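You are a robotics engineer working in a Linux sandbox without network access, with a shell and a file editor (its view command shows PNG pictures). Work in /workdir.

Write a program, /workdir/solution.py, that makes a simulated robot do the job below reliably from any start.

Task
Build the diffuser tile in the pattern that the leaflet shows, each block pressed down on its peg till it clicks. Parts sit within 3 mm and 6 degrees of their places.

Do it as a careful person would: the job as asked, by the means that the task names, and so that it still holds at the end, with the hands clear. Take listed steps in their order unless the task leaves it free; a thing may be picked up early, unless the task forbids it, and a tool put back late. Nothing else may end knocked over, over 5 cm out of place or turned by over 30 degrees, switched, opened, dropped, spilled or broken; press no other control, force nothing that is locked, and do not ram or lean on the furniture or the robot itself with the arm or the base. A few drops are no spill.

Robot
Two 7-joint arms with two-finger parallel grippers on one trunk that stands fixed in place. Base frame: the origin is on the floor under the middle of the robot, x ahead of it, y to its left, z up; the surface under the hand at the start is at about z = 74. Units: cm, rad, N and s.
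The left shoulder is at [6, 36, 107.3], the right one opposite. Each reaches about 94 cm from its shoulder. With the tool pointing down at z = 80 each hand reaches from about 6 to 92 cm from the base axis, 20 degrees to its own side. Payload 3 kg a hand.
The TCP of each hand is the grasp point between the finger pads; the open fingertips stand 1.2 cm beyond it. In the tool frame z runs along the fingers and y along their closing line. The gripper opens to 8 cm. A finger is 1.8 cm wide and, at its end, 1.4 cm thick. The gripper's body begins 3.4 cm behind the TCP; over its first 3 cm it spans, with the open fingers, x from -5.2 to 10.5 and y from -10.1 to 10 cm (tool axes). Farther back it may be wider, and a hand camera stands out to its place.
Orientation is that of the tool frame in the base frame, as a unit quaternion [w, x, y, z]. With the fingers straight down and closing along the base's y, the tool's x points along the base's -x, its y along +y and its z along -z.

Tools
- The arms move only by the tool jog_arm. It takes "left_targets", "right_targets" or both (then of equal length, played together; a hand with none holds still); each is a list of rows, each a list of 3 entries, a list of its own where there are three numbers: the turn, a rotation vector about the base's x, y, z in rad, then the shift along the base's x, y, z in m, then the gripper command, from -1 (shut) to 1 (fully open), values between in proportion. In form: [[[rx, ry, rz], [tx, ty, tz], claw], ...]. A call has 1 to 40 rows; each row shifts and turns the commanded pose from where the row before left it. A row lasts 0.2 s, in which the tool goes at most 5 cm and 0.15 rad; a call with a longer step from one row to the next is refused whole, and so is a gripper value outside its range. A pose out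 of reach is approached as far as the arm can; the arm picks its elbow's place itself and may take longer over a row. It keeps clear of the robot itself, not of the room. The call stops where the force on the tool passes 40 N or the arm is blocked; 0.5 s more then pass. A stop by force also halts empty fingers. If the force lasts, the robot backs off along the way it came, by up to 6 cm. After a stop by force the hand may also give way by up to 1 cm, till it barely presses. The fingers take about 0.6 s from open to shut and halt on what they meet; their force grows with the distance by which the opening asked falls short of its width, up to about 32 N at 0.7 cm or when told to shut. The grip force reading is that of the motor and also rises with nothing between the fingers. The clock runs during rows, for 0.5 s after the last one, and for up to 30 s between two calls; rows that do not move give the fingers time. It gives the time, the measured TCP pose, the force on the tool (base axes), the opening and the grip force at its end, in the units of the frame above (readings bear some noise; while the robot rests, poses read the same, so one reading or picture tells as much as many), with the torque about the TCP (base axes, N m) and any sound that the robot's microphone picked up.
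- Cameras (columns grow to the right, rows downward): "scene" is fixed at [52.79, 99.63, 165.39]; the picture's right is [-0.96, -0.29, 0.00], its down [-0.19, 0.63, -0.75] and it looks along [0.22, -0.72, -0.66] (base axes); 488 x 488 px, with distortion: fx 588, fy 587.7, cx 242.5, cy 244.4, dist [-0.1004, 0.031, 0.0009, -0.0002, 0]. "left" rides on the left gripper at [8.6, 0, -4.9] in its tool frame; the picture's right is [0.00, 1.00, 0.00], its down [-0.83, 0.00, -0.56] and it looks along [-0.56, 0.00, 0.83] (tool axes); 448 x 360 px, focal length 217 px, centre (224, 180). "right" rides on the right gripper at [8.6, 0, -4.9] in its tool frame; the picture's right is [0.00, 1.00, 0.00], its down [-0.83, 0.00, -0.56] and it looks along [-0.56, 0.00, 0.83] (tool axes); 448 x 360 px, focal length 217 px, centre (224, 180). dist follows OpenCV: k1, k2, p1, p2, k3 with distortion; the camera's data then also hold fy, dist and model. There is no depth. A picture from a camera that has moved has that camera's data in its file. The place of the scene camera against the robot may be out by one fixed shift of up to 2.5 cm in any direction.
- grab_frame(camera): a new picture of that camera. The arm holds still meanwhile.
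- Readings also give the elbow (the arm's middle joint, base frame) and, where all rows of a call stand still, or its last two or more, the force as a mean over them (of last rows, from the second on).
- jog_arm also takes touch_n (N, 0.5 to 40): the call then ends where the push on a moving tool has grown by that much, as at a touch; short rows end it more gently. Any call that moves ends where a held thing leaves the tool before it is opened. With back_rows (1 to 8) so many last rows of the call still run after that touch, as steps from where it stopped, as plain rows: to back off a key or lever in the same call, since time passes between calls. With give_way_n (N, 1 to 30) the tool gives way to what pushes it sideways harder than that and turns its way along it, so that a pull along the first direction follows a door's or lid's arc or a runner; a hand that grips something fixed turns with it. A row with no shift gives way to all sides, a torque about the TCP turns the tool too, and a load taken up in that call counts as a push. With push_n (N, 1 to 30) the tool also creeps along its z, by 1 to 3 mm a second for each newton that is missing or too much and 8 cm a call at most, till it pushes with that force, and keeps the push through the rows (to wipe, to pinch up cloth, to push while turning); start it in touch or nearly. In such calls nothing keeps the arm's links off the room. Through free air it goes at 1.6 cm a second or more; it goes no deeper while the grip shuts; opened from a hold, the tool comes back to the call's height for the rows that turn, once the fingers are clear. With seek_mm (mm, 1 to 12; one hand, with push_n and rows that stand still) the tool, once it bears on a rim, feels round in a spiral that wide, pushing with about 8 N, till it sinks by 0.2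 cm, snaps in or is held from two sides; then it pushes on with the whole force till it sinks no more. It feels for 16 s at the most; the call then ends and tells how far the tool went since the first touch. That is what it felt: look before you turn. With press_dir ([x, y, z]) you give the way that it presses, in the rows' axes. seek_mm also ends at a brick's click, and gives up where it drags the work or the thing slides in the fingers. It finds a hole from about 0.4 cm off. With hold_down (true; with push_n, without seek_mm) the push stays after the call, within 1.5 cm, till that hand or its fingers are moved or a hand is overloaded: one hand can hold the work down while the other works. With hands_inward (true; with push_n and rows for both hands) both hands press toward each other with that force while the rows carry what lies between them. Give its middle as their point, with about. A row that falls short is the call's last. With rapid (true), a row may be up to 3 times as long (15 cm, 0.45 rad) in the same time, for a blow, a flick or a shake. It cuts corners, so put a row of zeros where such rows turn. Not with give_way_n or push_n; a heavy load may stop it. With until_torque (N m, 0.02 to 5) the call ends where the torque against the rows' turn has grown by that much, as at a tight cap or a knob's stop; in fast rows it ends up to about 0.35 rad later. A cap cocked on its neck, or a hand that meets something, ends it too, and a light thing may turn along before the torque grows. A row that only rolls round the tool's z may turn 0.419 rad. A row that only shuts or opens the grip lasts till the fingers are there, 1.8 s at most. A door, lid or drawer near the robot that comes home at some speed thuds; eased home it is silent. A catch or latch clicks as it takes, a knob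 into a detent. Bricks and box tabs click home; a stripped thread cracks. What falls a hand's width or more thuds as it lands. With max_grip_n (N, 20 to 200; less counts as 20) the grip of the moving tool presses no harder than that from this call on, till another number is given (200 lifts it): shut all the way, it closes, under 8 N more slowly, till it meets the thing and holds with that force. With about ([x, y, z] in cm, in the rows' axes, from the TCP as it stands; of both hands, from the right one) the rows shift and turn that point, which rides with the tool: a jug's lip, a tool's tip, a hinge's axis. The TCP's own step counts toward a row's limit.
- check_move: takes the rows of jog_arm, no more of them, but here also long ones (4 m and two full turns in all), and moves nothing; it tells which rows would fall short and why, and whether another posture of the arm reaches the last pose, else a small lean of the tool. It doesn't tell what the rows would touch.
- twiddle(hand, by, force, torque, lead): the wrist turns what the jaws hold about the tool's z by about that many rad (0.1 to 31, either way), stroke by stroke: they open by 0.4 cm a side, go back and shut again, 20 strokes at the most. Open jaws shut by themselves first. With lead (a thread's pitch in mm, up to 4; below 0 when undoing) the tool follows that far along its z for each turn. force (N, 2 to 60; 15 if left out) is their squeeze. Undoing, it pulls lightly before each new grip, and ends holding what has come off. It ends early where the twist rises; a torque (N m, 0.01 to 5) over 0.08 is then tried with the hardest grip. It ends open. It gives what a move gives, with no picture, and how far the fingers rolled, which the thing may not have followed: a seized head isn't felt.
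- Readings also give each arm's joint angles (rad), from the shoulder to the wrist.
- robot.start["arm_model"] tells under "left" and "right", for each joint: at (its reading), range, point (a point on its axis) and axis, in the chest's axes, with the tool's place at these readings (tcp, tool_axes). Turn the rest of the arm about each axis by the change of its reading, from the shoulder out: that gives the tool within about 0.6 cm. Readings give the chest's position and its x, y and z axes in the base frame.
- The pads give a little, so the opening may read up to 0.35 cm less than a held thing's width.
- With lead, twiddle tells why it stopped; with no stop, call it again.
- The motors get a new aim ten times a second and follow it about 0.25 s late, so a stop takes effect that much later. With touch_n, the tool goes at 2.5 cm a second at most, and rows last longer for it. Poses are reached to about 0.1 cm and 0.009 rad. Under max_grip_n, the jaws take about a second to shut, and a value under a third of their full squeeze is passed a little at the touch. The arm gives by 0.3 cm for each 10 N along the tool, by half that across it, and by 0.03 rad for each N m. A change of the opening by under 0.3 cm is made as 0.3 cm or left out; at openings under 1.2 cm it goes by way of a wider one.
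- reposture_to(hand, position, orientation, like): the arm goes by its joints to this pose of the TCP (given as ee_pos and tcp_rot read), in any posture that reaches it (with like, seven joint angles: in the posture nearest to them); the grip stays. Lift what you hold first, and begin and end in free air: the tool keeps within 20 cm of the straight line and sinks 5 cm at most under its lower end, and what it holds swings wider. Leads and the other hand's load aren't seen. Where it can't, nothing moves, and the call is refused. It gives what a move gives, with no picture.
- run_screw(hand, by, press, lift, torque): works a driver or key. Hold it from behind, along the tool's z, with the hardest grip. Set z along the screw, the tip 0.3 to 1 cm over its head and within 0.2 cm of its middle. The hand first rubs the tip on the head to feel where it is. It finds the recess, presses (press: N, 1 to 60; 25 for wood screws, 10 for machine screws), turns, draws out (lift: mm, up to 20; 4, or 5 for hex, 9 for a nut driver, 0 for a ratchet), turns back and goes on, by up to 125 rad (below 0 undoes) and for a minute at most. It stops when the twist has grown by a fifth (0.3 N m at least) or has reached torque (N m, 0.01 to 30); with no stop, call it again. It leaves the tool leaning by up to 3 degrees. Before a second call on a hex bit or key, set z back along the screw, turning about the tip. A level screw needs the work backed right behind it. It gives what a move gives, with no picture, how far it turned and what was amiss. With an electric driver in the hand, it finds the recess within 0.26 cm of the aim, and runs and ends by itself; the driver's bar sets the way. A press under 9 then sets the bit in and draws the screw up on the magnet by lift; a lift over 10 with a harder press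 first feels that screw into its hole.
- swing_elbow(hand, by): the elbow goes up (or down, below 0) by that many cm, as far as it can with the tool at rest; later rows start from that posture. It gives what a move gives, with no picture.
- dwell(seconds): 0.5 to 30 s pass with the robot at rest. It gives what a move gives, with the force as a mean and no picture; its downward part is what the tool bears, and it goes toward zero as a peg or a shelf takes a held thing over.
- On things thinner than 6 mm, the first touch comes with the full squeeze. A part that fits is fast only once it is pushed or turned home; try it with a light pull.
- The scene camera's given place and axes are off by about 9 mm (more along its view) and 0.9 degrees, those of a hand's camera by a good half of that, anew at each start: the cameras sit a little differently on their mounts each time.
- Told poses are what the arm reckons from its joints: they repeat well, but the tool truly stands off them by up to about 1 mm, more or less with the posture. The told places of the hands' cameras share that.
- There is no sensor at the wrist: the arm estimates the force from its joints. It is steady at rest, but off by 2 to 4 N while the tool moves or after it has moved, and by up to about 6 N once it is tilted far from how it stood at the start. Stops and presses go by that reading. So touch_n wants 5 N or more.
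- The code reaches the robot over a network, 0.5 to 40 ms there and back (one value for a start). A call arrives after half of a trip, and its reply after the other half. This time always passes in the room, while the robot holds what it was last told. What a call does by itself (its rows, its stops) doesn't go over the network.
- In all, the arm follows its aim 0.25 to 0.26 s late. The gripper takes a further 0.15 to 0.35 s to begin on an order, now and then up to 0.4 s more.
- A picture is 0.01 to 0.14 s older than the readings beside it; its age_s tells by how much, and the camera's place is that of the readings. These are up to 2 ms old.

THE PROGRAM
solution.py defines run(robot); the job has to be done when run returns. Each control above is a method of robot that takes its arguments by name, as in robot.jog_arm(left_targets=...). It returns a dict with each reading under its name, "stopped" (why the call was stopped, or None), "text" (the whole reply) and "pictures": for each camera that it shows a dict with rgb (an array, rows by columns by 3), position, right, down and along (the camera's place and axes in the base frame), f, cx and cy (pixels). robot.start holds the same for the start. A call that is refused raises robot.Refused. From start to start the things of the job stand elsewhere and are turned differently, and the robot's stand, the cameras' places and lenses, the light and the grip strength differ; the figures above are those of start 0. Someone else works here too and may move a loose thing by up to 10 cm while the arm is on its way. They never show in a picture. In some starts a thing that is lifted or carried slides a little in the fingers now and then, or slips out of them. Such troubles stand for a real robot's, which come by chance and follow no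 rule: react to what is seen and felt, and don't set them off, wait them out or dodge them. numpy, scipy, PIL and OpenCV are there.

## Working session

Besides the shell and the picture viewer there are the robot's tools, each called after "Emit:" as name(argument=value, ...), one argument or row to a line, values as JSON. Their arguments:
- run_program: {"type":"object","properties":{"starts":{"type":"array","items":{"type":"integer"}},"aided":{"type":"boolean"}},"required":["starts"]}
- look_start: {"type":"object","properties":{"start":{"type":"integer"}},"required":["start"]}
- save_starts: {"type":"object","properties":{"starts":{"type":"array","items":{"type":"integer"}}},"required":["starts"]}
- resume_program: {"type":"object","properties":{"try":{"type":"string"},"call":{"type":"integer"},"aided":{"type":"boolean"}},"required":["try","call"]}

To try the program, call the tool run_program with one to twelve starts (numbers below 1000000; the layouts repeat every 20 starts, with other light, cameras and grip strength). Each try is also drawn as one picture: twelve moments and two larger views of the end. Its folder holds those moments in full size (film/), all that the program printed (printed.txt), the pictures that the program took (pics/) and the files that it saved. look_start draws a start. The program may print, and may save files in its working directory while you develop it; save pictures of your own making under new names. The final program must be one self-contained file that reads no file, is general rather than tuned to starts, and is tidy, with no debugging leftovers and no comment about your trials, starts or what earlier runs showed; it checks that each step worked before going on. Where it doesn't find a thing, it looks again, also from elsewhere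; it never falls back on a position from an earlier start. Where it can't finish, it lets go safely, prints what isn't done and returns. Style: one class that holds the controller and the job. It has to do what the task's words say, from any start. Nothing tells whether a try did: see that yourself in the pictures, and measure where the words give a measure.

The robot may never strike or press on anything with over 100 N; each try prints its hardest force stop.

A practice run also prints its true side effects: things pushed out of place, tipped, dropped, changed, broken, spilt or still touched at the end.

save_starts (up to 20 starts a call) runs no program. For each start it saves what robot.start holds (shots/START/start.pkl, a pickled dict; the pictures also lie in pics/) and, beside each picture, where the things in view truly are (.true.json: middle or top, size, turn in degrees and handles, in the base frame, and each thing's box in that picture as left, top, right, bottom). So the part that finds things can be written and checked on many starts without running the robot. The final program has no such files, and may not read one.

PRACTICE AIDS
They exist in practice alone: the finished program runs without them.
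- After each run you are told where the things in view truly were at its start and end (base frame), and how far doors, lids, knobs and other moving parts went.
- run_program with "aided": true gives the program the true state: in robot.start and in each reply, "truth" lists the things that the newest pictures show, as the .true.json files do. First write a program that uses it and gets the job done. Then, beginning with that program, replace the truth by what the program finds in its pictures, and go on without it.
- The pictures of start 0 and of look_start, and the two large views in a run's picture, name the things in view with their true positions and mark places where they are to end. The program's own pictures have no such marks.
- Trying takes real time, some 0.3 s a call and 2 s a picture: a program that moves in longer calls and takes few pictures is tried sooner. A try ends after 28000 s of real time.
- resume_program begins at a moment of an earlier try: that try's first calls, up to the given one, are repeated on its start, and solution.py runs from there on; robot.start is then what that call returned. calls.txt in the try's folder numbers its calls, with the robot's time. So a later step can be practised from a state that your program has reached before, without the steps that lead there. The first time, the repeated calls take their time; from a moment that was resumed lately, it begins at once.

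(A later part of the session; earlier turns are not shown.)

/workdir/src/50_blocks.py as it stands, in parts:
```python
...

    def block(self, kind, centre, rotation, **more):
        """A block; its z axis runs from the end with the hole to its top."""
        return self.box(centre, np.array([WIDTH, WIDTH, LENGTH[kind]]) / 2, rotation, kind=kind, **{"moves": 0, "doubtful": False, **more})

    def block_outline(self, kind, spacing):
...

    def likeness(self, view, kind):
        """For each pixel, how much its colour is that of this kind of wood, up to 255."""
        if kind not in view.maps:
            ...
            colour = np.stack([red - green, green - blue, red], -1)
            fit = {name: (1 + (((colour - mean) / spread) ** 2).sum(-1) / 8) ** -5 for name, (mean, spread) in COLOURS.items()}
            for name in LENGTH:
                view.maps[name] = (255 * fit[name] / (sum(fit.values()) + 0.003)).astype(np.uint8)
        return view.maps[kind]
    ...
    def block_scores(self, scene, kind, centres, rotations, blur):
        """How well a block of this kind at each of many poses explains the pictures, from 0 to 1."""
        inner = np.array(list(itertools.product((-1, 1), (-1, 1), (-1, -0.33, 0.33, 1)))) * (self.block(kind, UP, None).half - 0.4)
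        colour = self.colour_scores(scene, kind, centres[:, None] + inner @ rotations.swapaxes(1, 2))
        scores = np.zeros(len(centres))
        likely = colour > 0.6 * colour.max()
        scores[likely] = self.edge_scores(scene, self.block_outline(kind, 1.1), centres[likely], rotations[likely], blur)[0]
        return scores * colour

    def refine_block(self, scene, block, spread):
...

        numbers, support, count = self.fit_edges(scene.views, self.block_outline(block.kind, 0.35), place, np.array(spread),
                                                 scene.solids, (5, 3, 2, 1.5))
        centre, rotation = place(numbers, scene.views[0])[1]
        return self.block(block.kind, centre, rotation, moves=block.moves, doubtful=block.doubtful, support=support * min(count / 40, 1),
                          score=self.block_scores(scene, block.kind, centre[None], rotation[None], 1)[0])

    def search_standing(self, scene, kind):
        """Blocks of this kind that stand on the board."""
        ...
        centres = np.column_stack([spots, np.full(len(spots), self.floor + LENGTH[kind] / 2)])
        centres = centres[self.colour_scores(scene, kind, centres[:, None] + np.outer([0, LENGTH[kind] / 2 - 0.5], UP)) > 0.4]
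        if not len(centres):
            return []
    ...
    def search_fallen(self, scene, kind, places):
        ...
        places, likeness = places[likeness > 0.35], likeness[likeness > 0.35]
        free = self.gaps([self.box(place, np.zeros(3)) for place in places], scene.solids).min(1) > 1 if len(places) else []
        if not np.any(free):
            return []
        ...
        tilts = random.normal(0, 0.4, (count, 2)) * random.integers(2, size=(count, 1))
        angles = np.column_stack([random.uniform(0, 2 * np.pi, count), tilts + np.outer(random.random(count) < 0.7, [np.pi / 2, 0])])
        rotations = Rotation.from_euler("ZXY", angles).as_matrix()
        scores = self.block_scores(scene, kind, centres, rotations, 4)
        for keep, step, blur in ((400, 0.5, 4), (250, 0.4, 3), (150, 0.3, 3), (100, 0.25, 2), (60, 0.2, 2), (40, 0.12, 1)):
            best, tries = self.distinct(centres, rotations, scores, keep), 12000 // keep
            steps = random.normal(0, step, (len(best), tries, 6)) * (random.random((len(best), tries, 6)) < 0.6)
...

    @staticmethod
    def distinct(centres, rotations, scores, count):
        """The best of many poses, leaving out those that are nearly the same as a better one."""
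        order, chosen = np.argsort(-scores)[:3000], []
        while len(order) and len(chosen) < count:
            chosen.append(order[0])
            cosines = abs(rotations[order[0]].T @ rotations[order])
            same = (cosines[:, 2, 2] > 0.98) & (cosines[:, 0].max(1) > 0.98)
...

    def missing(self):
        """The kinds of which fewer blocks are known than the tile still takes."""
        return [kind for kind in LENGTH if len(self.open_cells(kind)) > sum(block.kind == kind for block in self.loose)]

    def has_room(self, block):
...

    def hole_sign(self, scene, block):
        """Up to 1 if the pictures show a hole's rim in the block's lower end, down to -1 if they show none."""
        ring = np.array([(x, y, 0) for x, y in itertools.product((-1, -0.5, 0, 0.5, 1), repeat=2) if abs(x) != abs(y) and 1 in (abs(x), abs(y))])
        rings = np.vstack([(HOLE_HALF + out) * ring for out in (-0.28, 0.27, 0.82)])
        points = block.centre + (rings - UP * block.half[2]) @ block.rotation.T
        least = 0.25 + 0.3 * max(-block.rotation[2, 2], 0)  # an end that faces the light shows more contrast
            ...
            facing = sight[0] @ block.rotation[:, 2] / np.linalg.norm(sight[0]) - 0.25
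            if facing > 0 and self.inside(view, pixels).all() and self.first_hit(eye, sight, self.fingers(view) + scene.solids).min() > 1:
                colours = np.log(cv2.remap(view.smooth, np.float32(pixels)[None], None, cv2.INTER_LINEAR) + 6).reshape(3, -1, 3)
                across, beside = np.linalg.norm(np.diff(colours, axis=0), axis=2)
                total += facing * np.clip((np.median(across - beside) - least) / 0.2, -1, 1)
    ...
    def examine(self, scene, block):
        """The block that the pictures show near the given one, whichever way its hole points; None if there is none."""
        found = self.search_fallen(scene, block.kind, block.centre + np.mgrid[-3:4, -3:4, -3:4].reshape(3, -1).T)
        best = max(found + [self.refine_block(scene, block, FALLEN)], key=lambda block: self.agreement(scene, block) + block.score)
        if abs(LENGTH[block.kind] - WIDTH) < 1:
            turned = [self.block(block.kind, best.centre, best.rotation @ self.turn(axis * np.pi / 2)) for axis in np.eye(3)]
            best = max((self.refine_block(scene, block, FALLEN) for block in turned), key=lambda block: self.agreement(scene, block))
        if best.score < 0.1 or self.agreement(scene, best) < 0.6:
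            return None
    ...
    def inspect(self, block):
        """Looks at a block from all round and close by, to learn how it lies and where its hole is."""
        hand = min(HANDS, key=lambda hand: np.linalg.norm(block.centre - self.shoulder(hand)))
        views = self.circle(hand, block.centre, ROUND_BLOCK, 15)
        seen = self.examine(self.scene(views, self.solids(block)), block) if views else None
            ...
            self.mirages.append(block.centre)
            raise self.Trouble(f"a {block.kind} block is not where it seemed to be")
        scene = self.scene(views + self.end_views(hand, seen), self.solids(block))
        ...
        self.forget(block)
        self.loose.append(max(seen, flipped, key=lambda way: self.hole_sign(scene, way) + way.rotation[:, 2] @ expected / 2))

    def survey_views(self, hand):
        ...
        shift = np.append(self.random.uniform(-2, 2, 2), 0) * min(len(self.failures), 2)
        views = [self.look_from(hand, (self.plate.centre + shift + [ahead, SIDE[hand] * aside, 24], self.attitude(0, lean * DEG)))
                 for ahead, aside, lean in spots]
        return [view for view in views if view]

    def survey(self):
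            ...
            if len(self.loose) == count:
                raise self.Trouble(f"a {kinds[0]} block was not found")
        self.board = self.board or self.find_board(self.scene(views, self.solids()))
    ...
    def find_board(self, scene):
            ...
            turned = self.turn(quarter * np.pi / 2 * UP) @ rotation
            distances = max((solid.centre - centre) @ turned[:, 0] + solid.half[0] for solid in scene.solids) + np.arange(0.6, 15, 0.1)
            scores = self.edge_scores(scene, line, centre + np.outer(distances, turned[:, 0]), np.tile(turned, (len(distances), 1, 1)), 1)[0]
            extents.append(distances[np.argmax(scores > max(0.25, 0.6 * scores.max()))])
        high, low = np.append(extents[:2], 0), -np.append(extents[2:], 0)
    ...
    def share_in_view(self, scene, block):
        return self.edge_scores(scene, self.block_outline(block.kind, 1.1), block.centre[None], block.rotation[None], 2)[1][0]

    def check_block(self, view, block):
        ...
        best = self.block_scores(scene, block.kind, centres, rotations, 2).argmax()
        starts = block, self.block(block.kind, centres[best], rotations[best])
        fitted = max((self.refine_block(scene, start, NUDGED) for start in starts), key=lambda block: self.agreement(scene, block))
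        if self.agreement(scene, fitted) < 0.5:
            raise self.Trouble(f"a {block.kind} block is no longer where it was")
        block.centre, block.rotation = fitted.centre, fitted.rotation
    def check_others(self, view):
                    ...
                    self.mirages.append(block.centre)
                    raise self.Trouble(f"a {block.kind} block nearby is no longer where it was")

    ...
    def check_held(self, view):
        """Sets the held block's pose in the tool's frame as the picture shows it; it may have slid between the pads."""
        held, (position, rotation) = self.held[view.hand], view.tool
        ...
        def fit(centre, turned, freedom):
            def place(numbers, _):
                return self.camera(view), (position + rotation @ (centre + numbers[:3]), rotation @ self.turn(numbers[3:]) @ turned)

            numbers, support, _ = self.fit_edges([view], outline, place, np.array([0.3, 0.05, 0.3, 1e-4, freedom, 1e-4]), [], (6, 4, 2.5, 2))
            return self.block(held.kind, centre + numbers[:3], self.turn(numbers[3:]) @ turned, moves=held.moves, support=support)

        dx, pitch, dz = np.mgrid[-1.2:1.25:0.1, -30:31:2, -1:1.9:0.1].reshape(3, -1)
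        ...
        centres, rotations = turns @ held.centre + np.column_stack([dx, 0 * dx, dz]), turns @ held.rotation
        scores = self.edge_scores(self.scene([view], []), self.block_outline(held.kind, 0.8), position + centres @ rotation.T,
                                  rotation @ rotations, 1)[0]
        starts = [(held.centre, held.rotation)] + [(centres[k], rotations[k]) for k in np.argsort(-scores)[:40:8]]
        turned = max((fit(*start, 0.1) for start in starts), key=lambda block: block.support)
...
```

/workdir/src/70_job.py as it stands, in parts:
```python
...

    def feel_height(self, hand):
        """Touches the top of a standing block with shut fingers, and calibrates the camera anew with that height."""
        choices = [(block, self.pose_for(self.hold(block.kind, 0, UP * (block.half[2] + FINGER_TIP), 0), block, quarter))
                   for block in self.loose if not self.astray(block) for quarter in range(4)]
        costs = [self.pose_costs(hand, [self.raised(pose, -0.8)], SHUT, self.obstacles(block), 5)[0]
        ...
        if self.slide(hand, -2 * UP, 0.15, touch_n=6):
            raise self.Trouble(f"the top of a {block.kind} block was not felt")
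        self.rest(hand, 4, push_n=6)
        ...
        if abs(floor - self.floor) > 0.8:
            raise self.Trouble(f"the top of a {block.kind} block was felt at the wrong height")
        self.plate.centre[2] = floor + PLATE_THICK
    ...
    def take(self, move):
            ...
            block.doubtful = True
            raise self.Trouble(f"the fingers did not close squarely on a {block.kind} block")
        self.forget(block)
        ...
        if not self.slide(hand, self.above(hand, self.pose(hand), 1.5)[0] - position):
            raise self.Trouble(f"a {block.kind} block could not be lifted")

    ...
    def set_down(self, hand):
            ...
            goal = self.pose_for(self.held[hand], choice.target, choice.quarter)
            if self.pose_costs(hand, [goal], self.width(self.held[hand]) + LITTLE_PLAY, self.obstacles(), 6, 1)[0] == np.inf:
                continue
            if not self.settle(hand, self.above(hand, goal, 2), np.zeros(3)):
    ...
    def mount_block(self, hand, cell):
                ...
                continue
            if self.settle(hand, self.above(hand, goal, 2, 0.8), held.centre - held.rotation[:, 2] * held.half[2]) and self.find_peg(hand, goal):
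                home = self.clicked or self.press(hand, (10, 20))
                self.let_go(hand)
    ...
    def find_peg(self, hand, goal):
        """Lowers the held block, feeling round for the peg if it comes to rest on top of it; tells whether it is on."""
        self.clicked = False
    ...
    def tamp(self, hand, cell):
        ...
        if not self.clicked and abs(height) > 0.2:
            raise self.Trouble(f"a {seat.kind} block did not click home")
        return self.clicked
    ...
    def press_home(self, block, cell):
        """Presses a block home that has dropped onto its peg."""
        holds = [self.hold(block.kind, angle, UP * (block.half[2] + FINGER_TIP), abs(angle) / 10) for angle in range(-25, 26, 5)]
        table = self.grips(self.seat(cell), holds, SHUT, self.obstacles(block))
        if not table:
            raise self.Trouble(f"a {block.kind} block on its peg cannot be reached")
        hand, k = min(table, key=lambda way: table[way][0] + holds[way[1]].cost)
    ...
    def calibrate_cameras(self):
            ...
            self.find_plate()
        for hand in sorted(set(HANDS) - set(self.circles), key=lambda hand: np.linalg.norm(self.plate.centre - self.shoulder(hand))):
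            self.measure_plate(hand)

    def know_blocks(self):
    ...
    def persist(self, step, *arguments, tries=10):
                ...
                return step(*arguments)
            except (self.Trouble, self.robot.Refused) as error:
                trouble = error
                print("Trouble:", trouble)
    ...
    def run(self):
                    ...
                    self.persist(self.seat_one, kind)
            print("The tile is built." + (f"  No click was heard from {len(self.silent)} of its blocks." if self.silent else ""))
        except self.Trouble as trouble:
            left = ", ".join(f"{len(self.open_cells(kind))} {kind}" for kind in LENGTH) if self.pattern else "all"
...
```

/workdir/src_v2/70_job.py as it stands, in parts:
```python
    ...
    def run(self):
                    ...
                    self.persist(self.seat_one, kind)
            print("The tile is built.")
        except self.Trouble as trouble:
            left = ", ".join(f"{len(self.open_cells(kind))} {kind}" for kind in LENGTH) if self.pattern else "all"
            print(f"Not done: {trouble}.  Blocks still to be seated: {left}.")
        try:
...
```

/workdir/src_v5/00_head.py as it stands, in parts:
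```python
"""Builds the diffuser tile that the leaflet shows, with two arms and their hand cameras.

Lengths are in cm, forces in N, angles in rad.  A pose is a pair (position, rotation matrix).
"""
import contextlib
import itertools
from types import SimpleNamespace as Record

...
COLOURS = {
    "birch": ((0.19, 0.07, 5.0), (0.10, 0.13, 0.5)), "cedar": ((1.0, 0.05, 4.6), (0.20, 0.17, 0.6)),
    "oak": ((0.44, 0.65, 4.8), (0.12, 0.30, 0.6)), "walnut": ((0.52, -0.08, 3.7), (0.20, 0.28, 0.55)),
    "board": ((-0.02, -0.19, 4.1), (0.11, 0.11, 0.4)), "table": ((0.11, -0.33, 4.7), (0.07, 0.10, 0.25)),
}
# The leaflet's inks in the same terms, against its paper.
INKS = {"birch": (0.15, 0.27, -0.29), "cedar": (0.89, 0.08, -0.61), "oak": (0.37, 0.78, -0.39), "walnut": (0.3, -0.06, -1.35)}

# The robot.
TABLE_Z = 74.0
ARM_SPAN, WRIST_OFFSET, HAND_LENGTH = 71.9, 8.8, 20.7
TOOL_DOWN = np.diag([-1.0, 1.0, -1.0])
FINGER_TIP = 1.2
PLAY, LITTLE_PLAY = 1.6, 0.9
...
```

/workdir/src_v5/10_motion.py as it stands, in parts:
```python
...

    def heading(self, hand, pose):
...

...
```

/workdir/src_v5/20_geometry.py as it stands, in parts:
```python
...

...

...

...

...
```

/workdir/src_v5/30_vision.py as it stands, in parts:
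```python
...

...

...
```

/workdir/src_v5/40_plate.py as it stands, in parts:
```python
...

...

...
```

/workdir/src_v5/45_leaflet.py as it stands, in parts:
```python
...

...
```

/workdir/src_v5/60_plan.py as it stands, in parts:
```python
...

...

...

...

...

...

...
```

```bash
cd /workdir && cat > tidy1.py <<'EOF'
import sys
def sub(path, *pairs):
    s = open(path).read()
    for a, b in pairs:
        assert s.count(a) == 1, (path, s.count(a), a)
        s = s.replace(a, b)
    open(path, "w").write(s)

sub("src/00_head.py",
('''    "birch": ((0.19, 0.07, 5.0), (0.10, 0.13, 0.5)), "cedar": ((1.0, 0.05, 4.6), (0.20, 0.17, 0.6)),
    "oak": ((0.44, 0.65, 4.8), (0.12, 0.30, 0.6)), "walnut": ((0.52, -0.08, 3.7), (0.20, 0.28, 0.55)),
    "board": ((-0.02, -0.19, 4.1), (0.11, 0.11, 0.4)), "table": ((0.11, -0.33, 4.7), (0.07, 0.10, 0.25)),
''', '''    "birch": ((0.19, 0.07, 5.0), (0.10, 0.13, 0.5)),
    "cedar": ((1.0, 0.05, 4.6), (0.20, 0.17, 0.6)),
    "oak": ((0.44, 0.65, 4.8), (0.12, 0.30, 0.6)),
    "walnut": ((0.52, -0.08, 3.7), (0.20, 0.28, 0.55)),
    "board": ((-0.02, -0.19, 4.1), (0.11, 0.11, 0.4)),
    "table": ((0.11, -0.33, 4.7), (0.07, 0.10, 0.25)),
'''),
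('''INKS = {"birch": (0.15, 0.27, -0.29), "cedar": (0.89, 0.08, -0.61), "oak": (0.37, 0.78, -0.39), "walnut": (0.3, -0.06, -1.35)}
''', '''INKS = {
    "birch": (0.15, 0.27, -0.29),
    "cedar": (0.89, 0.08, -0.61),
    "oak": (0.37, 0.78, -0.39),
    "walnut": (0.3, -0.06, -1.35),
}
'''),
('''"""Builds the diffuser tile that the leaflet shows, with two arms and their hand cameras.

Lengths''', '''"""Builds the diffuser tile that the leaflet shows, with two arms and their hand cameras.

The cameras are calibrated on the plate, the pattern is read from the leaflet and the blocks are found by fitting
their outlines to the pictures.  Kind by kind, each block is then taken by its top, measured in the fingers, set on
its peg and pressed till it clicks.  A block that slips or is moved is looked for anew, and stood up if it has fallen.

Lengths'''))

sub("src/10_motion.py",
('"""Poses from start to end, that many for each row; the wrist goes the way round that it can, and begins first."""',
 '"""Poses from start to end, fine of them for each row; the wrist turns the way that it can, and first."""'),
('''            if np.linalg.norm(np.diff([start[0]] + [pose[0] for pose in poses[fine - 1::fine]], axis=0), axis=1).max() < 4.9:
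''', '''            steps = np.diff([start[0]] + [pose[0] for pose in poses[fine - 1::fine]], axis=0)
            if np.linalg.norm(steps, axis=1).max() < 4.9:
'''),
('''        if self.held[hand] and (self.reading[hand + "_width"] < WIDTH - 1 or "left the tool" in str(self.reading["stopped"])):
''', '''        empty = self.reading[hand + "_width"] < WIDTH - 1 or "left the tool" in str(self.reading["stopped"])
        if self.held[hand] and empty:
'''),
('''            up, over = (self.within_reach(hand, self.raised(end, max(height - end[0][2], 0)), min(self.slack(hand, end), LEAST_SLACK))
                        for end in (start, goal))
''', '''            up, over = (self.within_reach(hand, self.raised(end, max(height - end[0][2], 0)),
                                          min(self.slack(hand, end), LEAST_SLACK)) for end in (start, goal))
'''),
('''        way = [(np.append(stop[0][:2], height), stop[1]) for k, stop in enumerate(stops) for height in heights[k:k + 2]]
''', '''        way = [(np.append(stop[0][:2], height), stop[1])
               for k, stop in enumerate(stops) for height in heights[k:k + 2]]
'''),
('''        return way if gaps.min() > max(min(1.0, gaps[0] - 0.1, gaps[-1] - 0.1), 0.5) and self.reaches(hand, way) else None
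''', '''        needed = max(min(1.0, gaps[0] - 0.1, gaps[-1] - 0.1), 0.5)
        return way if gaps.min() > needed and self.reaches(hand, way) else None
'''))

sub("src/20_geometry.py",
('''        axes = np.concatenate([rows_a, rows_b, np.where(sizes > 0.02, crossed / np.maximum(sizes, 0.02), rows_a[:, :1])], 1)
''', '''        crossed = np.where(sizes > 0.02, crossed / np.maximum(sizes, 0.02), rows_a[:, :1])
        axes = np.concatenate([rows_a, rows_b, crossed], 1)
'''),
('"""The room that a held block takes up, allowing for it to slide down; more if it is not known how it is held."""',
 '"""The room that a held block takes up, allowing for it to slide down; more if its pose is in doubt."""'),
('''            parts += self.hand_boxes(pose, opening) + [self.box(wrist, (7.5, 7.5, 5.5)), self.box(forearm, (6, 6, 5.5))]
''', '''            parts += self.hand_boxes(pose, opening)
            parts += [self.box(wrist, (7.5, 7.5, 5.5)), self.box(forearm, (6, 6, 5.5))]
'''),
('''        return self.block(kind, self.plate.centre + self.plate.rotation @ self.cell_offset(cell) + UP * LENGTH[kind] / 2,
                          self.plate.rotation)
''', '''        foot = self.plate.centre + self.plate.rotation @ self.cell_offset(cell)
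        return self.block(kind, foot + UP * LENGTH[kind] / 2, self.plate.rotation)
'''),
('''"""What a hand must keep clear of.  While the blocks' places are in doubt, that is a layer as tall as they are."""''',
 '''"""What a hand must keep clear of.  While the blocks' places are in doubt, that is a layer over them all."""'''),
('''        ground = self.box(self.plate.centre - UP * PLATE_THICK, [100, 100, 0 if self.surveyed else max(LENGTH.values()) + 2])
        pegs = [self.on_plate(self.cell_offset(cell), [PEG_HALF, PEG_HALF, PEG_HEIGHT]) for cell in self.open_cells(*LENGTH)]
''', '''        layer = 0 if self.surveyed else max(LENGTH.values()) + 2
        ground = self.box(self.plate.centre - UP * PLATE_THICK, [100, 100, layer])
        pegs = [self.on_plate(self.cell_offset(cell), [PEG_HALF, PEG_HALF, PEG_HEIGHT])
                for cell in self.open_cells(*LENGTH)]
'''),
('''    def first_hit(self, eye, rays, boxes, margin=0.0):
''', '''    @staticmethod
    def first_hit(eye, rays, boxes, margin=0.0):
'''),
('''        parts = [part for pose in poses
                 for part in self.hand_boxes(pose, self.reading[hand + "_width"]) + self.load_boxes(self.held[hand], pose)]
''', '''        opening, held = self.reading[hand + "_width"], self.held[hand]
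        parts = [part for pose in poses for part in self.hand_boxes(pose, opening) + self.load_boxes(held, pose)]
'''),
('''        ahead, aside = (np.linspace(-half, half, int(2 * half / spacing) + 1) for half in self.board.half[:2] - 0.8 * WIDTH)
''', '''        halves = self.board.half[:2] - 0.8 * WIDTH
        ahead, aside = (np.linspace(-half, half, int(2 * half / spacing) + 1) for half in halves)
'''),
('''            def edge(middle, half, normal_a, normal_b):
                return middle + half * (out - along), middle + half * (out + along), normal_a, normal_b
''', '''            def edge(middle, half, normal_a, normal_b):
                return middle + half * (out - along), middle + half * (out + along), normal_a, normal_b

'''))

sub("src/30_vision.py",
('''    def edge_maps(self, view, blur):
''', '''    @staticmethod
    def edge_maps(view, blur):
'''),
('''                point, way, normal_a, normal_b = np.tensordot(turns[some], outline.astype(np.float32), (2, 2)).transpose(3, 1, 0, 2)
''', '''                turned = np.tensordot(turns[some], outline.astype(np.float32), (2, 2))
                point, way, normal_a, normal_b = turned.transpose(3, 1, 0, 2)
'''),
('''        return Record(points=outline[seen, 0], normal=normal, pixel=pixel + np.where(weight > 0, shift, 0)[:, None] * normal,
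                      weight=weight)
''', '''        found = pixel + np.where(weight > 0, shift, 0)[:, None] * normal
        return Record(points=outline[seen, 0], normal=normal, pixel=found, weight=weight)
'''))

sub("src/40_plate.py",
('''                if parent >= 0 and 12 < cv2.contourArea(dot) < 2000 and 2 < cv2.contourArea(contours[parent]) / cv2.contourArea(dot) < 8:
                    corners = self.quadrilateral(contours[parent])
                    if corners is not None and all(np.linalg.norm(corners.mean(0) - other.mean(0)) > 4 for other in found):
                        found.append(corners)
''', '''                area = cv2.contourArea(dot)
                if parent < 0 or not (12 < area < 2000 and 2 < cv2.contourArea(contours[parent]) / area < 8):
                    continue
                corners = self.quadrilateral(contours[parent])
                if corners is not None and all(np.linalg.norm(corners.mean(0) - other.mean(0)) > 4 for other in found):
                    found.append(corners)
'''),
('''            trials = [(eye + (square.mean(0) - eye) * (1 - rise / (eye[2] - square[0, 2])), self.turn((yaw + turn) * UP))
''', '''            sight, height = square.mean(0) - eye, eye[2] - square[0, 2]
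            trials = [(eye + sight * (1 - rise / height), self.turn((yaw + turn) * UP))
'''),
('''            return self.camera(view, numbers[:6]), (plate.centre + numbers[6:9], self.turn(numbers[9] * UP) @ plate.rotation)
''', '''            pose = plate.centre + numbers[6:9], self.turn(numbers[9] * UP) @ plate.rotation
            return self.camera(view, numbers[:6]), pose
'''),
('''        numbers, support, count = self.fit_edges([view], self.outline(edges, 0.3), place, np.array([0.1, 0.1, 0.003, 0.005]),
                                                 hiding, (5, 3, 2, 1.5))
''', '''        outline, spread = self.outline(edges, 0.3), np.array([0.1, 0.1, 0.003, 0.005])
        numbers, support, count = self.fit_edges([view], outline, place, spread, hiding, (5, 3, 2, 1.5))
'''))

sub("src/45_leaflet.py",
('''            return np.log(cv2.remap(view.smooth, pixels, None, cv2.INTER_LINEAR, borderMode=cv2.BORDER_REPLICATE)[0] + 8)
''', '''            samples = cv2.remap(view.smooth, pixels, None, cv2.INTER_LINEAR, borderMode=cv2.BORDER_REPLICATE)
            return np.log(samples[0] + 8)
'''),
('''            misfit = {kind: np.linalg.norm((np.array([red - green, green - blue, red]) - ink) * [1, 1, 0.6]) for kind, ink in INKS.items()}
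''', '''            colour = np.array([red - green, green - blue, red])
            misfit = {kind: np.linalg.norm((colour - ink) * [1, 1, 0.6]) for kind, ink in INKS.items()}
'''),
('''        corners = []
        for k in range(4):
''', '''        corners, eyes = [], [self.camera(plan.view)[0] for plan in plans]
        for k in range(4):
'''),
('''sum(a @ self.camera(plan.view)[0] for a, plan in zip(across, plans))))''', '''sum(map(np.matmul, across, eyes))))'''),
('''        return self.box(np.mean(corners, axis=0) + axes @ [-1.5 * size, 0.8 * size, 0], [2.4 * size, 1.7 * size, 1.0], axes)
''', '''        middle = np.mean(corners, axis=0) + axes @ [-1.5 * size, 0.8 * size, 0]
        return self.box(middle, [2.4 * size, 1.7 * size, 1.0], axes)
'''),
('''        hand, plans = min(HANDS, key=lambda hand: np.linalg.norm(self.plate.centre - self.shoulder(hand))), []
''', '''        hand, plans = self.nearest_first(self.plate.centre)[0], []
'''))

sub("src/10_motion.py",
('''    def heading(self, hand, pose):
''', '''    def nearest_first(self, place):
        return sorted(HANDS, key=lambda hand: np.linalg.norm(place - self.shoulder(hand)))

    def heading(self, hand, pose):
'''))

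sub("src/50_blocks.py",
('''    def block(self, kind, centre, rotation, **more):
''', '''    def block(self, kind, centre, rotation, moves=0, doubtful=False, **more):
'''),
('''        return self.box(centre, np.array([WIDTH, WIDTH, LENGTH[kind]]) / 2, rotation, kind=kind, **{"moves": 0, "doubtful": False, **more})
''', '''        half = np.array([WIDTH, WIDTH, LENGTH[kind]]) / 2
        return self.box(centre, half, rotation, kind=kind, moves=moves, doubtful=doubtful, **more)
'''),
('''    def likeness(self, view, kind):
''', '''    @staticmethod
    def likeness(view, kind):
'''),
('''            fit = {name: (1 + (((colour - mean) / spread) ** 2).sum(-1) / 8) ** -5 for name, (mean, spread) in COLOURS.items()}
''', '''            fit = {name: (1 + (((colour - mean) / spread) ** 2).sum(-1) / 8) ** -5
                   for name, (mean, spread) in COLOURS.items()}
'''),
('''        inner = np.array(list(itertools.product((-1, 1), (-1, 1), (-1, -0.33, 0.33, 1)))) * (self.block(kind, UP, None).half - 0.4)
''', '''        lattice = np.array(list(itertools.product((-1, 1), (-1, 1), (-1, -0.33, 0.33, 1))))
        inner = lattice * (self.block(kind, UP, None).half - 0.4)
'''),
('''        scores = np.zeros(len(centres))
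        likely = colour > 0.6 * colour.max()
        scores[likely] = self.edge_scores(scene, self.block_outline(kind, 1.1), centres[likely], rotations[likely], blur)[0]
''', '''        scores, outline = np.zeros(len(centres)), self.block_outline(kind, 1.1)
        likely = colour > 0.6 * colour.max()
        scores[likely] = self.edge_scores(scene, outline, centres[likely], rotations[likely], blur)[0]
'''),
('''        numbers, support, count = self.fit_edges(scene.views, self.block_outline(block.kind, 0.35), place, np.array(spread),
                                                 scene.solids, (5, 3, 2, 1.5))
''', '''        outline, spread = self.block_outline(block.kind, 0.35), np.array(spread)
        numbers, support, count = self.fit_edges(scene.views, outline, place, spread, scene.solids, (5, 3, 2, 1.5))
'''),
('''        return self.block(block.kind, centre, rotation, moves=block.moves, doubtful=block.doubtful, support=support * min(count / 40, 1),
                          score=self.block_scores(scene, block.kind, centre[None], rotation[None], 1)[0])
''', '''        return self.block(block.kind, centre, rotation, moves=block.moves, doubtful=block.doubtful,
                          support=support * min(count / 40, 1),
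                          score=self.block_scores(scene, block.kind, centre[None], rotation[None], 1)[0])
'''),
('''        centres = centres[self.colour_scores(scene, kind, centres[:, None] + np.outer([0, LENGTH[kind] / 2 - 0.5], UP)) > 0.4]
''', '''        probes = centres[:, None] + np.outer([0, LENGTH[kind] / 2 - 0.5], UP)
        centres = centres[self.colour_scores(scene, kind, probes) > 0.4]
'''),
('''        free = self.gaps([self.box(place, np.zeros(3)) for place in places], scene.solids).min(1) > 1 if len(places) else []
''', '''        points = [self.box(place, np.zeros(3)) for place in places]
        free = self.gaps(points, scene.solids).min(1) > 1 if points else []
'''),
('''        angles = np.column_stack([random.uniform(0, 2 * np.pi, count), tilts + np.outer(random.random(count) < 0.7, [np.pi / 2, 0])])
''', '''        yaws, lying = random.uniform(0, 2 * np.pi, count), random.random(count) < 0.7
        angles = np.column_stack([yaws, tilts + np.outer(lying, [np.pi / 2, 0])])
'''),
('''        for keep, step, blur in ((400, 0.5, 4), (250, 0.4, 3), (150, 0.3, 3), (100, 0.25, 2), (60, 0.2, 2), (40, 0.12, 1)):
''', '''        rounds = (400, 0.5, 4), (250, 0.4, 3), (150, 0.3, 3), (100, 0.25, 2), (60, 0.2, 2), (40, 0.12, 1)
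        for keep, step, blur in rounds:
'''),
('''        return [kind for kind in LENGTH if len(self.open_cells(kind)) > sum(block.kind == kind for block in self.loose)]
''', '''        return [kind for kind in LENGTH if len(self.open_cells(kind)) > len(self.loose_blocks(kind))]
'''),
('''    def missing(self):
''', '''    def loose_blocks(self, kind):
        return [block for block in self.loose if block.kind == kind]

    def missing(self):
'''),
('''        ring = np.array([(x, y, 0) for x, y in itertools.product((-1, -0.5, 0, 0.5, 1), repeat=2) if abs(x) != abs(y) and 1 in (abs(x), abs(y))])
''', '''        ring = np.array([(x, y, 0) for x, y in itertools.product((-1, -0.5, 0, 0.5, 1), repeat=2)
                         if abs(x) != abs(y) and 1 in (abs(x), abs(y))])
'''),
('''            if facing > 0 and self.inside(view, pixels).all() and self.first_hit(eye, sight, self.fingers(view) + scene.solids).min() > 1:
                colours = np.log(cv2.remap(view.smooth, np.float32(pixels)[None], None, cv2.INTER_LINEAR) + 6).reshape(3, -1, 3)
''', '''            unhidden = self.first_hit(eye, sight, self.fingers(view) + scene.solids).min() > 1
            if facing > 0 and unhidden and self.inside(view, pixels).all():
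                samples = cv2.remap(view.smooth, np.float32(pixels)[None], None, cv2.INTER_LINEAR)
                colours = np.log(samples + 6).reshape(3, -1, 3)
'''),
('"""The block that the pictures show near the given one, whichever way its hole points; None if there is none."""',
 '"""The block that the pictures show near the given one, whichever way its hole points, or None."""'),
('''        best = max(found + [self.refine_block(scene, block, FALLEN)], key=lambda block: self.agreement(scene, block) + block.score)
''', '''        found.append(self.refine_block(scene, block, FALLEN))
        best = max(found, key=lambda block: self.agreement(scene, block) + block.score)
'''),
('''            turned = [self.block(block.kind, best.centre, best.rotation @ self.turn(axis * np.pi / 2)) for axis in np.eye(3)]
            best = max((self.refine_block(scene, block, FALLEN) for block in turned), key=lambda block: self.agreement(scene, block))
''', '''            turns = [best.rotation @ self.turn(axis * np.pi / 2) for axis in np.eye(3)]
            best = self.best_fit(scene, [self.block(block.kind, best.centre, turn) for turn in turns], FALLEN)
'''),
('''    def hole_sign(self, scene, block):
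''', '''    def best_fit(self, scene, guesses, spread):
        fits = [self.refine_block(scene, guess, spread) for guess in guesses]
        return max(fits, key=lambda block: self.agreement(scene, block))

    def hole_sign(self, scene, block):
'''),
('''        hand = min(HANDS, key=lambda hand: np.linalg.norm(block.centre - self.shoulder(hand)))
''', '''        hand = self.nearest_first(block.centre)[0]
'''),
('''        self.loose.append(max(seen, flipped, key=lambda way: self.hole_sign(scene, way) + way.rotation[:, 2] @ expected / 2))
''', '''        best = max(seen, flipped, key=lambda way: self.hole_sign(scene, way) + way.rotation[:, 2] @ expected / 2)
        self.loose.append(best)
'''),
('''        views = [self.look_from(hand, (self.plate.centre + shift + [ahead, SIDE[hand] * aside, 24], self.attitude(0, lean * DEG)))
                 for ahead, aside, lean in spots]
''', '''        poses = [(self.plate.centre + shift + [ahead, SIDE[hand] * aside, 24], self.attitude(0, lean * DEG))
                 for ahead, aside, lean in spots]
        views = [self.look_from(hand, pose) for pose in poses]
'''),
('''            distances = max((solid.centre - centre) @ turned[:, 0] + solid.half[0] for solid in scene.solids) + np.arange(0.6, 15, 0.1)
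            scores = self.edge_scores(scene, line, centre + np.outer(distances, turned[:, 0]), np.tile(turned, (len(distances), 1, 1)), 1)[0]
''', '''            least = max((solid.centre - centre) @ turned[:, 0] + solid.half[0] for solid in scene.solids)
            distances = least + np.arange(0.6, 15, 0.1)
            middles = centre + np.outer(distances, turned[:, 0])
            scores = self.edge_scores(scene, line, middles, np.tile(turned, (len(middles), 1, 1)), 1)[0]
'''),
('''        return self.edge_scores(scene, self.block_outline(block.kind, 1.1), block.centre[None], block.rotation[None], 2)[1][0]
''', '''        outline = self.block_outline(block.kind, 1.1)
        return self.edge_scores(scene, outline, block.centre[None], block.rotation[None], 2)[1][0]
'''),
('''        starts = block, self.block(block.kind, centres[best], rotations[best])
        fitted = max((self.refine_block(scene, start, NUDGED) for start in starts), key=lambda block: self.agreement(scene, block))
''', '''        fitted = self.best_fit(scene, [block, self.block(block.kind, centres[best], rotations[best])], NUDGED)
'''),
('''"""Sets the held block's pose in the tool's frame as the picture shows it; it may have slid between the pads."""''',
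 '''"""Sets the held block's pose as the picture shows it, as it may have slid; tells whether it was seen."""'''),
('''                return self.camera(view), (position + rotation @ (centre + numbers[:3]), rotation @ self.turn(numbers[3:]) @ turned)

            numbers, support, _ = self.fit_edges([view], outline, place, np.array([0.3, 0.05, 0.3, 1e-4, freedom, 1e-4]), [], (6, 4, 2.5, 2))
            return self.block(held.kind, centre + numbers[:3], self.turn(numbers[3:]) @ turned, moves=held.moves, support=support)
''', '''                pose = position + rotation @ (centre + numbers[:3]), rotation @ self.turn(numbers[3:]) @ turned
                return self.camera(view), pose

            spread = np.array([0.3, 0.05, 0.3, 1e-4, freedom, 1e-4])
            numbers, support, _ = self.fit_edges([view], outline, place, spread, [], (6, 4, 2.5, 2))
            return self.block(held.kind, centre + numbers[:3], self.turn(numbers[3:]) @ turned,
                              moves=held.moves, support=support)
'''),
('''        scores = self.edge_scores(self.scene([view], []), self.block_outline(held.kind, 0.8), position + centres @ rotation.T,
                                  rotation @ rotations, 1)[0]
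''', '''        scores = self.edge_scores(self.scene([view], []), self.block_outline(held.kind, 0.8),
                                  position + centres @ rotation.T, rotation @ rotations, 1)[0]
'''),
('f"a {block.kind} block is not where it seemed to be"', 'f"one {block.kind} block is not where it seemed to be"'),
('f"a {kinds[0]} block was not found"', 'f"one {kinds[0]} block was not found"'),
('f"a {block.kind} block is no longer where it was"', 'f"the {block.kind} block is no longer where it was"'),
('f"a {block.kind} block nearby is no longer where it was"', 'f"one {block.kind} block nearby is no longer where it was"'))

sub("src/60_plan.py",
('''        slack, room = min(self.slack(hand, pose), self.slack(hand, self.backed(pose, rise))), self.heading(hand, pose)[1]
''', '''        slack = min(self.slack(hand, pose), self.slack(hand, self.backed(pose, rise)))
        room = self.heading(hand, pose)[1]
'''),
('''        return np.min([self.clearances(hand, [self.backed(pose, back) for pose in poses], opening, obstacles) for back in (0, 2.5)], 0)
''', '''        stages = [[self.backed(pose, back) for pose in poses] for back in (0, 2.5)]
        return np.min([self.clearances(hand, stage, opening, obstacles) for stage in stages], 0)
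'''),
('''        blocks, cells, holds = [block for block in self.loose if block.kind == kind], self.open_cells(kind), self.top_holds(kind)
''', '''        blocks, cells, holds = self.loose_blocks(kind), self.open_cells(kind), self.top_holds(kind)
'''),
('''                for (hand, k), (cost, quarter) in self.grips(block, holds, PICKING, self.obstacles(block, *gone, *without)).items():
''', '''                taking = self.grips(block, holds, PICKING, self.obstacles(block, *gone, *without))
                for (hand, k), (cost, quarter) in taking.items():
'''),
('''                            table[row, column] = Record(block=block, hand=hand, held=holds[k], quarter=quarter, cell=cells[column], opening=PICKING)
''', '''                            table[row, column] = self.move(block, hand, holds[k], quarter, cell=cells[column])
'''),
('''    def plan_direct(self, kind, *without):
''', '''    @staticmethod
    def move(block, hand, held, quarter, cell=None, opening=PICKING):
        """How a block is to be taken, and the cell that it goes to; with none, it goes to a free place."""
        return Record(block=block, hand=hand, held=held, quarter=quarter, cell=cell, opening=opening)

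    def plan_direct(self, kind, *without):
'''),
('''        room = np.min([np.linalg.norm((spots - solid.centre)[:, :2], axis=1) for solid in self.solids(*gone)], 0).clip(0, 14)
''', '''        distances = [np.linalg.norm((spots - solid.centre)[:, :2], axis=1) for solid in self.solids(*gone)]
        room = np.min(distances, 0).clip(0, 14)
'''),
('''        rests = [(tumbles, self.turn(yaw * DEG * UP) @ self.plate.rotation @ self.turn([0, -tumbles * np.pi / 2, 0]) @ roll)
                 for tumbles, yaws in enumerate(([0], range(0, 360, 30), [0])) for yaw in yaws]
''', '''        tipped = [self.turn([0, -tumbles * np.pi / 2, 0]) for tumbles in range(3)]
        rests = [(tumbles, self.turn(yaw * DEG * UP) @ self.plate.rotation @ tipped[tumbles] @ roll)
                 for tumbles, yaws in enumerate(([0], range(0, 360, 30), [0])) for yaw in yaws]
'''),
('''                target = self.block(held.kind, spot, rotation, doubtful=tumbles > 0 or held.rotation[2, 2] > -0.85, moves=held.moves + 1)
''', '''                doubtful = tumbles > 0 or held.rotation[2, 2] > -0.85
                target = self.block(held.kind, spot, rotation, moves=held.moves + 1, doubtful=doubtful)
'''),
('''                overhang = abs((spot - self.board.centre) @ self.board.rotation) + abs(self.board.rotation.T @ rotation) @ target.half - self.board.half
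                if overhang[:2].max() < 0 and self.gaps([target], self.solids(*gone)).min() > 2:
                    choices += [Record(cost=cost + 20 * tumbles, tumbles=tumbles, target=target, quarter=quarter) for quarter in range(4)]
''', '''                if self.on_board(target) and self.gaps([target], self.solids(*gone)).min() > 2:
                    choices += [Record(cost=cost + 20 * tumbles, tumbles=tumbles, target=target, quarter=quarter)
                                for quarter in range(4)]
'''),
('''    def reachable(self, hand, poses, costs, via):
''', '''    def on_board(self, block):
        offset = abs((block.centre - self.board.centre) @ self.board.rotation)
        extent = abs(self.board.rotation.T @ block.rotation) @ block.half
        return (offset + extent < self.board.half)[:2].all()

    def reachable(self, hand, poses, costs, via):
'''),
('''        costs = self.pose_costs(hand, poses, self.width(held) + LITTLE_PLAY, obstacles, 6, margin) + [choice.cost for choice in choices]
''', '''        costs = self.pose_costs(hand, poses, self.width(held) + LITTLE_PLAY, obstacles, 6, margin)
        costs = costs + [choice.cost for choice in choices]
'''),
('''            if (hand, holds[k].angle, holds[k].tumbles) not in tried:
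                tried.add((hand, holds[k].angle, holds[k].tumbles))
                choice = self.placement_after(hand, self.pose_for(holds[k], block, table[hand, k][1]), holds[k], block, *without)
                if choice and choice.tumbles <= holds[k].tumbles:
                    return Record(block=block, hand=hand, held=holds[k], quarter=table[hand, k][1], cell=None, opening=PICKING)
''', '''            held, quarter = holds[k], table[hand, k][1]
            if (hand, held.angle, held.tumbles) not in tried:
                tried.add((hand, held.angle, held.tumbles))
                choice = self.placement_after(hand, self.pose_for(held, block, quarter), held, block, *without)
                if choice and choice.tumbles <= held.tumbles:
                    return self.move(block, hand, held, quarter)
'''),
('"""The block in the frame of a tool whose fingers have closed on it, to that width; its faces turn to the pads."""',
 '"""The block in the frame of a tool that has closed on it to that width; its faces turn to the pads."""'),
('''            rotation = Rotation.align_vectors([0, np.sign(rotation[1, k]), 0], rotation[:, k])[0].as_matrix() @ rotation
''', '''            squaring = Rotation.align_vectors([0, np.sign(rotation[1, k]), 0], rotation[:, k])[0]
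            rotation = squaring.as_matrix() @ rotation
'''),
('''"""The clearest pose, a little askew if need be, in which the fingers close along the y of the block's axes given.
''', '''"""The clearest pose, a little askew if need be, in which the fingers close along the y of the given axes.
'''),
('''        numbers = np.sin(self.random.uniform(-1.5, 1.5, (1500, 4))) * [0, *limits[1:]] + np.outer(self.random.uniform(0, 2 * np.pi, 1500), [1, 0, 0, 0])
''', '''        numbers = np.sin(self.random.uniform(-1.5, 1.5, (1500, 4))) * [0, *limits[1:]]
        numbers[:, 0] = self.random.uniform(0, 2 * np.pi, len(numbers))
'''),
('''            numbers = np.vstack([best, np.repeat(best, 15, 0) + self.random.normal(0, step, (15 * len(best), 4)) * [0.5, 0.25, 1, 1]])
            numbers = numbers.clip(-limits, limits)
''', '''            scatter = self.random.normal(0, step, (15 * len(best), 4)) * [0.5, 0.25, 1, 1]
            numbers = np.vstack([best, np.repeat(best, 15, 0) + scatter]).clip(-limits, limits)
'''),
('''                if gap > 0.15 and self.placement_after(hand, pose, self.gripped(block, pose, width), block, margin=0.1):
''', '''                gripped = self.gripped(block, pose, width) if gap > 0.15 else None
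                if gripped and self.placement_after(hand, pose, gripped, block, margin=0.1):
'''),
('''                    return Record(block=block, hand=hand, held=held, quarter=0, opening=opening, cell=None)
''', '''                    return self.move(block, hand, held, 0, opening=opening)
'''),
('"""The next move: of a block that is astray, else of one of this kind; failing that, of one that is in the way."""',
 '"""The next move: of a block that is astray, else of one of this kind, or else of one that is in the way."""'),
('''        wanted = astray or [block for block in self.loose if block.kind == kind] + [self.seat(cell) for cell in self.open_cells(kind)]
''', '''        wanted = astray or self.loose_blocks(kind) + [self.seat(cell) for cell in self.open_cells(kind)]
'''),
('f"a {wanted[0].kind} block cannot be reached"', 'f"one {wanted[0].kind} block cannot be reached"'))

sub("src/70_job.py",
('''        choices = [(block, self.pose_for(self.hold(block.kind, 0, UP * (block.half[2] + FINGER_TIP), 0), block, quarter))
''', '''        choices = [(block, self.pose_for(self.touch(block, 0), block, quarter))
'''),
('''    def feel_height(self, hand):
''', '''    def touch(self, block, angle):
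        """The block in the frame of a tool that stands at that angle, with its fingertips on the block's top."""
        return self.hold(block.kind, angle, UP * (block.half[2] + FINGER_TIP), abs(angle) / 10)

    def feel_height(self, hand):
'''),
('''            if self.pose_costs(hand, [goal], self.width(self.held[hand]) + LITTLE_PLAY, self.obstacles(), 6, 1)[0] == np.inf:
''', '''            opening = self.width(self.held[hand]) + LITTLE_PLAY
            if self.pose_costs(hand, [goal], opening, self.obstacles(), 6, 1)[0] == np.inf:
'''),
('''            if self.settle(hand, self.above(hand, goal, 2, 0.8), held.centre - held.rotation[:, 2] * held.half[2]) and self.find_peg(hand, goal):
''', '''            hole = held.centre - held.rotation[:, 2] * held.half[2]
            if self.settle(hand, self.above(hand, goal, 2, 0.8), hole) and self.find_peg(hand, goal):
'''),
('"""Lowers the held block, feeling round for the peg if it comes to rest on top of it; tells whether it is on."""',
 '"""Lowers the held block, feeling round for the peg if it stops on top of it; tells whether it is on."""'),
('''        holds = [self.hold(block.kind, angle, UP * (block.half[2] + FINGER_TIP), abs(angle) / 10) for angle in range(-25, 26, 5)]
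''', '''        holds = [self.touch(block, angle) for angle in range(-25, 26, 5)]
'''),
('''        for hand in sorted(set(HANDS) - set(self.circles), key=lambda hand: np.linalg.norm(self.plate.centre - self.shoulder(hand))):
            self.measure_plate(hand)
''', '''        for hand in self.nearest_first(self.plate.centre):
            if hand not in self.circles:
                self.measure_plate(hand)
'''),
('''            print("The tile is built." + (f"  No click was heard from {len(self.silent)} of its blocks." if self.silent else ""))
''', '''            print("The tile is built.")
            if self.silent:
                print(f"No click was heard from {len(self.silent)} of its blocks.")
'''),
('f"the top of a {block.kind} block was not felt"', 'f"the top of the {block.kind} block was not felt"'),
('f"the top of a {block.kind} block was felt at the wrong height"', 'f"the top of the {block.kind} block was felt at the wrong height"'),
('f"the fingers did not close squarely on a {block.kind} block"', 'f"the fingers did not close squarely on the {block.kind} block"'),
('f"a {block.kind} block could not be lifted"', 'f"the {block.kind} block could not be lifted"'),
('f"a {seat.kind} block did not click home"', 'f"the {seat.kind} block did not click home"'),
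('f"a {block.kind} block on its peg cannot be reached"', 'f"the {block.kind} block on its peg cannot be reached"'))
EOF
python tidy1.py && ./mk.sh final && awk 'length > 119 {print FILENAME":"FNR": "$0}' src/[0-9]*.py | cut -c1-200; cat off2.py | head -60; ls runs
```

```text
1783 solution.py
import pickle,glob,time,numpy as np,cv2,sys,json
from show import mont
exec(''.join(open(f).read() for f in sorted(glob.glob('/workdir/src/[0-9]*.py'))))
np.set_printoptions(precision=2,suppress=True,linewidth=170)
class Fake:
    def __init__(s,n): s.start=pickle.load(open(f'/workdir/shots/{n%20}/start.pkl','rb'))
def load(d):
    t=TileBuilder(Fake(int(d.split('start')[1])));V=[]
    for l in pickle.load(open(d+'/log.pkl','rb')):
        v=Record(**l['view']);v.rgb=v.rgb.astype(np.float32);v.smooth=cv2.GaussianBlur(v.rgb,(0,0),.7);v.maps={};v.l=l;V.append(v)
    return t,V
def state(t,v):
    vars(t).update(pickle.loads(v.l['state']));t.reading=v.l['reading']
def draw(t,v,boxes,col=(0,255,0),im=None,s=2):
    if im is None: im=cv2.resize(((v.rgb/255)**.7*255).astype(np.uint8),None,fx=s,fy=s,interpolation=cv2.INTER_CUBIC)
    for b in boxes:
        for a,e,n1,n2 in t.box_edges(b.half):
            P=np.array([a,e])@b.rotation.T+b.centre;d=P[0]-t.camera(v)[0]
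            if min(d@b.rotation@n1,d@b.rotation@n2)>0:continue
            u=(t.project(v,P)+.5)*s-.5
            if abs(u).max()<5000:cv2.line(im,tuple((u[0]*16).astype(int).tolist()),tuple((u[1]*16).astype(int).tolist()),col,1,cv2.LINE_AA,4)
    return im
def pic(v): return ((v.rgb/255)**.7*255).astype(np.uint8)
002_start13
003_start0
004_start0
005_start0
006_start7
007_start1
007_start13
007_start2
007_start3
007_start4
007_start5
008_start0
009_start1
009_start2
009_start3
009_start4
009_start5
009_start6
009_start7
009_start8
010_start0
011_start20
011_start21
011_start22
011_start23
011_start24
011_start25
011_start26
011_start27
012_start28
012_start29
012_start30
012_start31
012_start32
012_start33
012_start34
012_start35
013_start0
014_start0
015_start36
015_start37
015_start38
015_start39
015_start40
015_start41
015_start42
015_start43
016_start44
016_start45
016_start46
016_start47
016_start48
016_start49
016_start50
016_start51
017_start52
017_start53
017_start54
017_start55
017_start56
017_start57
017_start58
017_start59
```

```bash
cd /workdir && python - <<'EOF'
p="src/70_job.py"
s=open(p).read()
a='''            except (self.Trouble, self.robot.Refused) as error:
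'''
b='''            except (self.Trouble, self.robot.Refused, ValueError) as error:  # the last from a fit that degenerates
'''
assert s.count(a)==1
open(p,"w").write(s.replace(a,b))
EOF
./mk.sh final && python - <<'EOF'
import symtable, builtins, ast, re
src=open('/workdir/solution.py').read()
top=symtable.symtable(src,'s','exec')
known=set(top.get_identifiers())|set(dir(builtins))
def walk(t):
    for s in t.get_symbols():
        if s.is_global() and s.is_referenced() and s.get_name() not in known: print('undefined',t.get_name(),s.get_name())
        if t.get_type()=='function' and s.is_local() and s.is_assigned() and not s.is_referenced() and s.get_name()!='_' and not any(s.get_name() in c.get_identifiers() for c in t.get_children()): print('unused',t.get_name(),s.get_name())
    for c in t.get_children(): walk(c)
walk(top)
import solution
attrs=set(re.findall(r'self\.(\w+)',src)); init=set(re.findall(r'self\.(\w+) = ',src))
print([a for a in attrs if not hasattr(solution.TileBuilder,a) and a not in init])
names=re.findall(r'^    def (\w+)',src,re.M); print([n for n in names if names.count(n)>1],[n for n in names if n not in attrs],[n for n in names if n in init])
EOF
rm -rf src_v6; cp -r src src_v6
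```

```text
1783 solution.py
unused targets claw
unused low_way lines
unused low_way spot
unused low_way height
unused stacked name
unused least_heights opening
unused least_heights held
unused outline normal_a
unused outline normal_b
unused viewpoint place
unused viewpoint along
unused spot_plate yaw
unused spot_plate sight
unused spot_plate height
unused read_cells colour
unused leaflet_box k
unused likeness colour
unused agreement place
unused agreement outline
unused agreement spread
unused hole_sign ring
unused survey_views shift
unused survey scene
unused all_holds ends
unused way_clearances back
unused placement roll
unused placement tipped
unused placement cost
unused plan_rescue length
[]
[] ['__init__', 'run'] []
```

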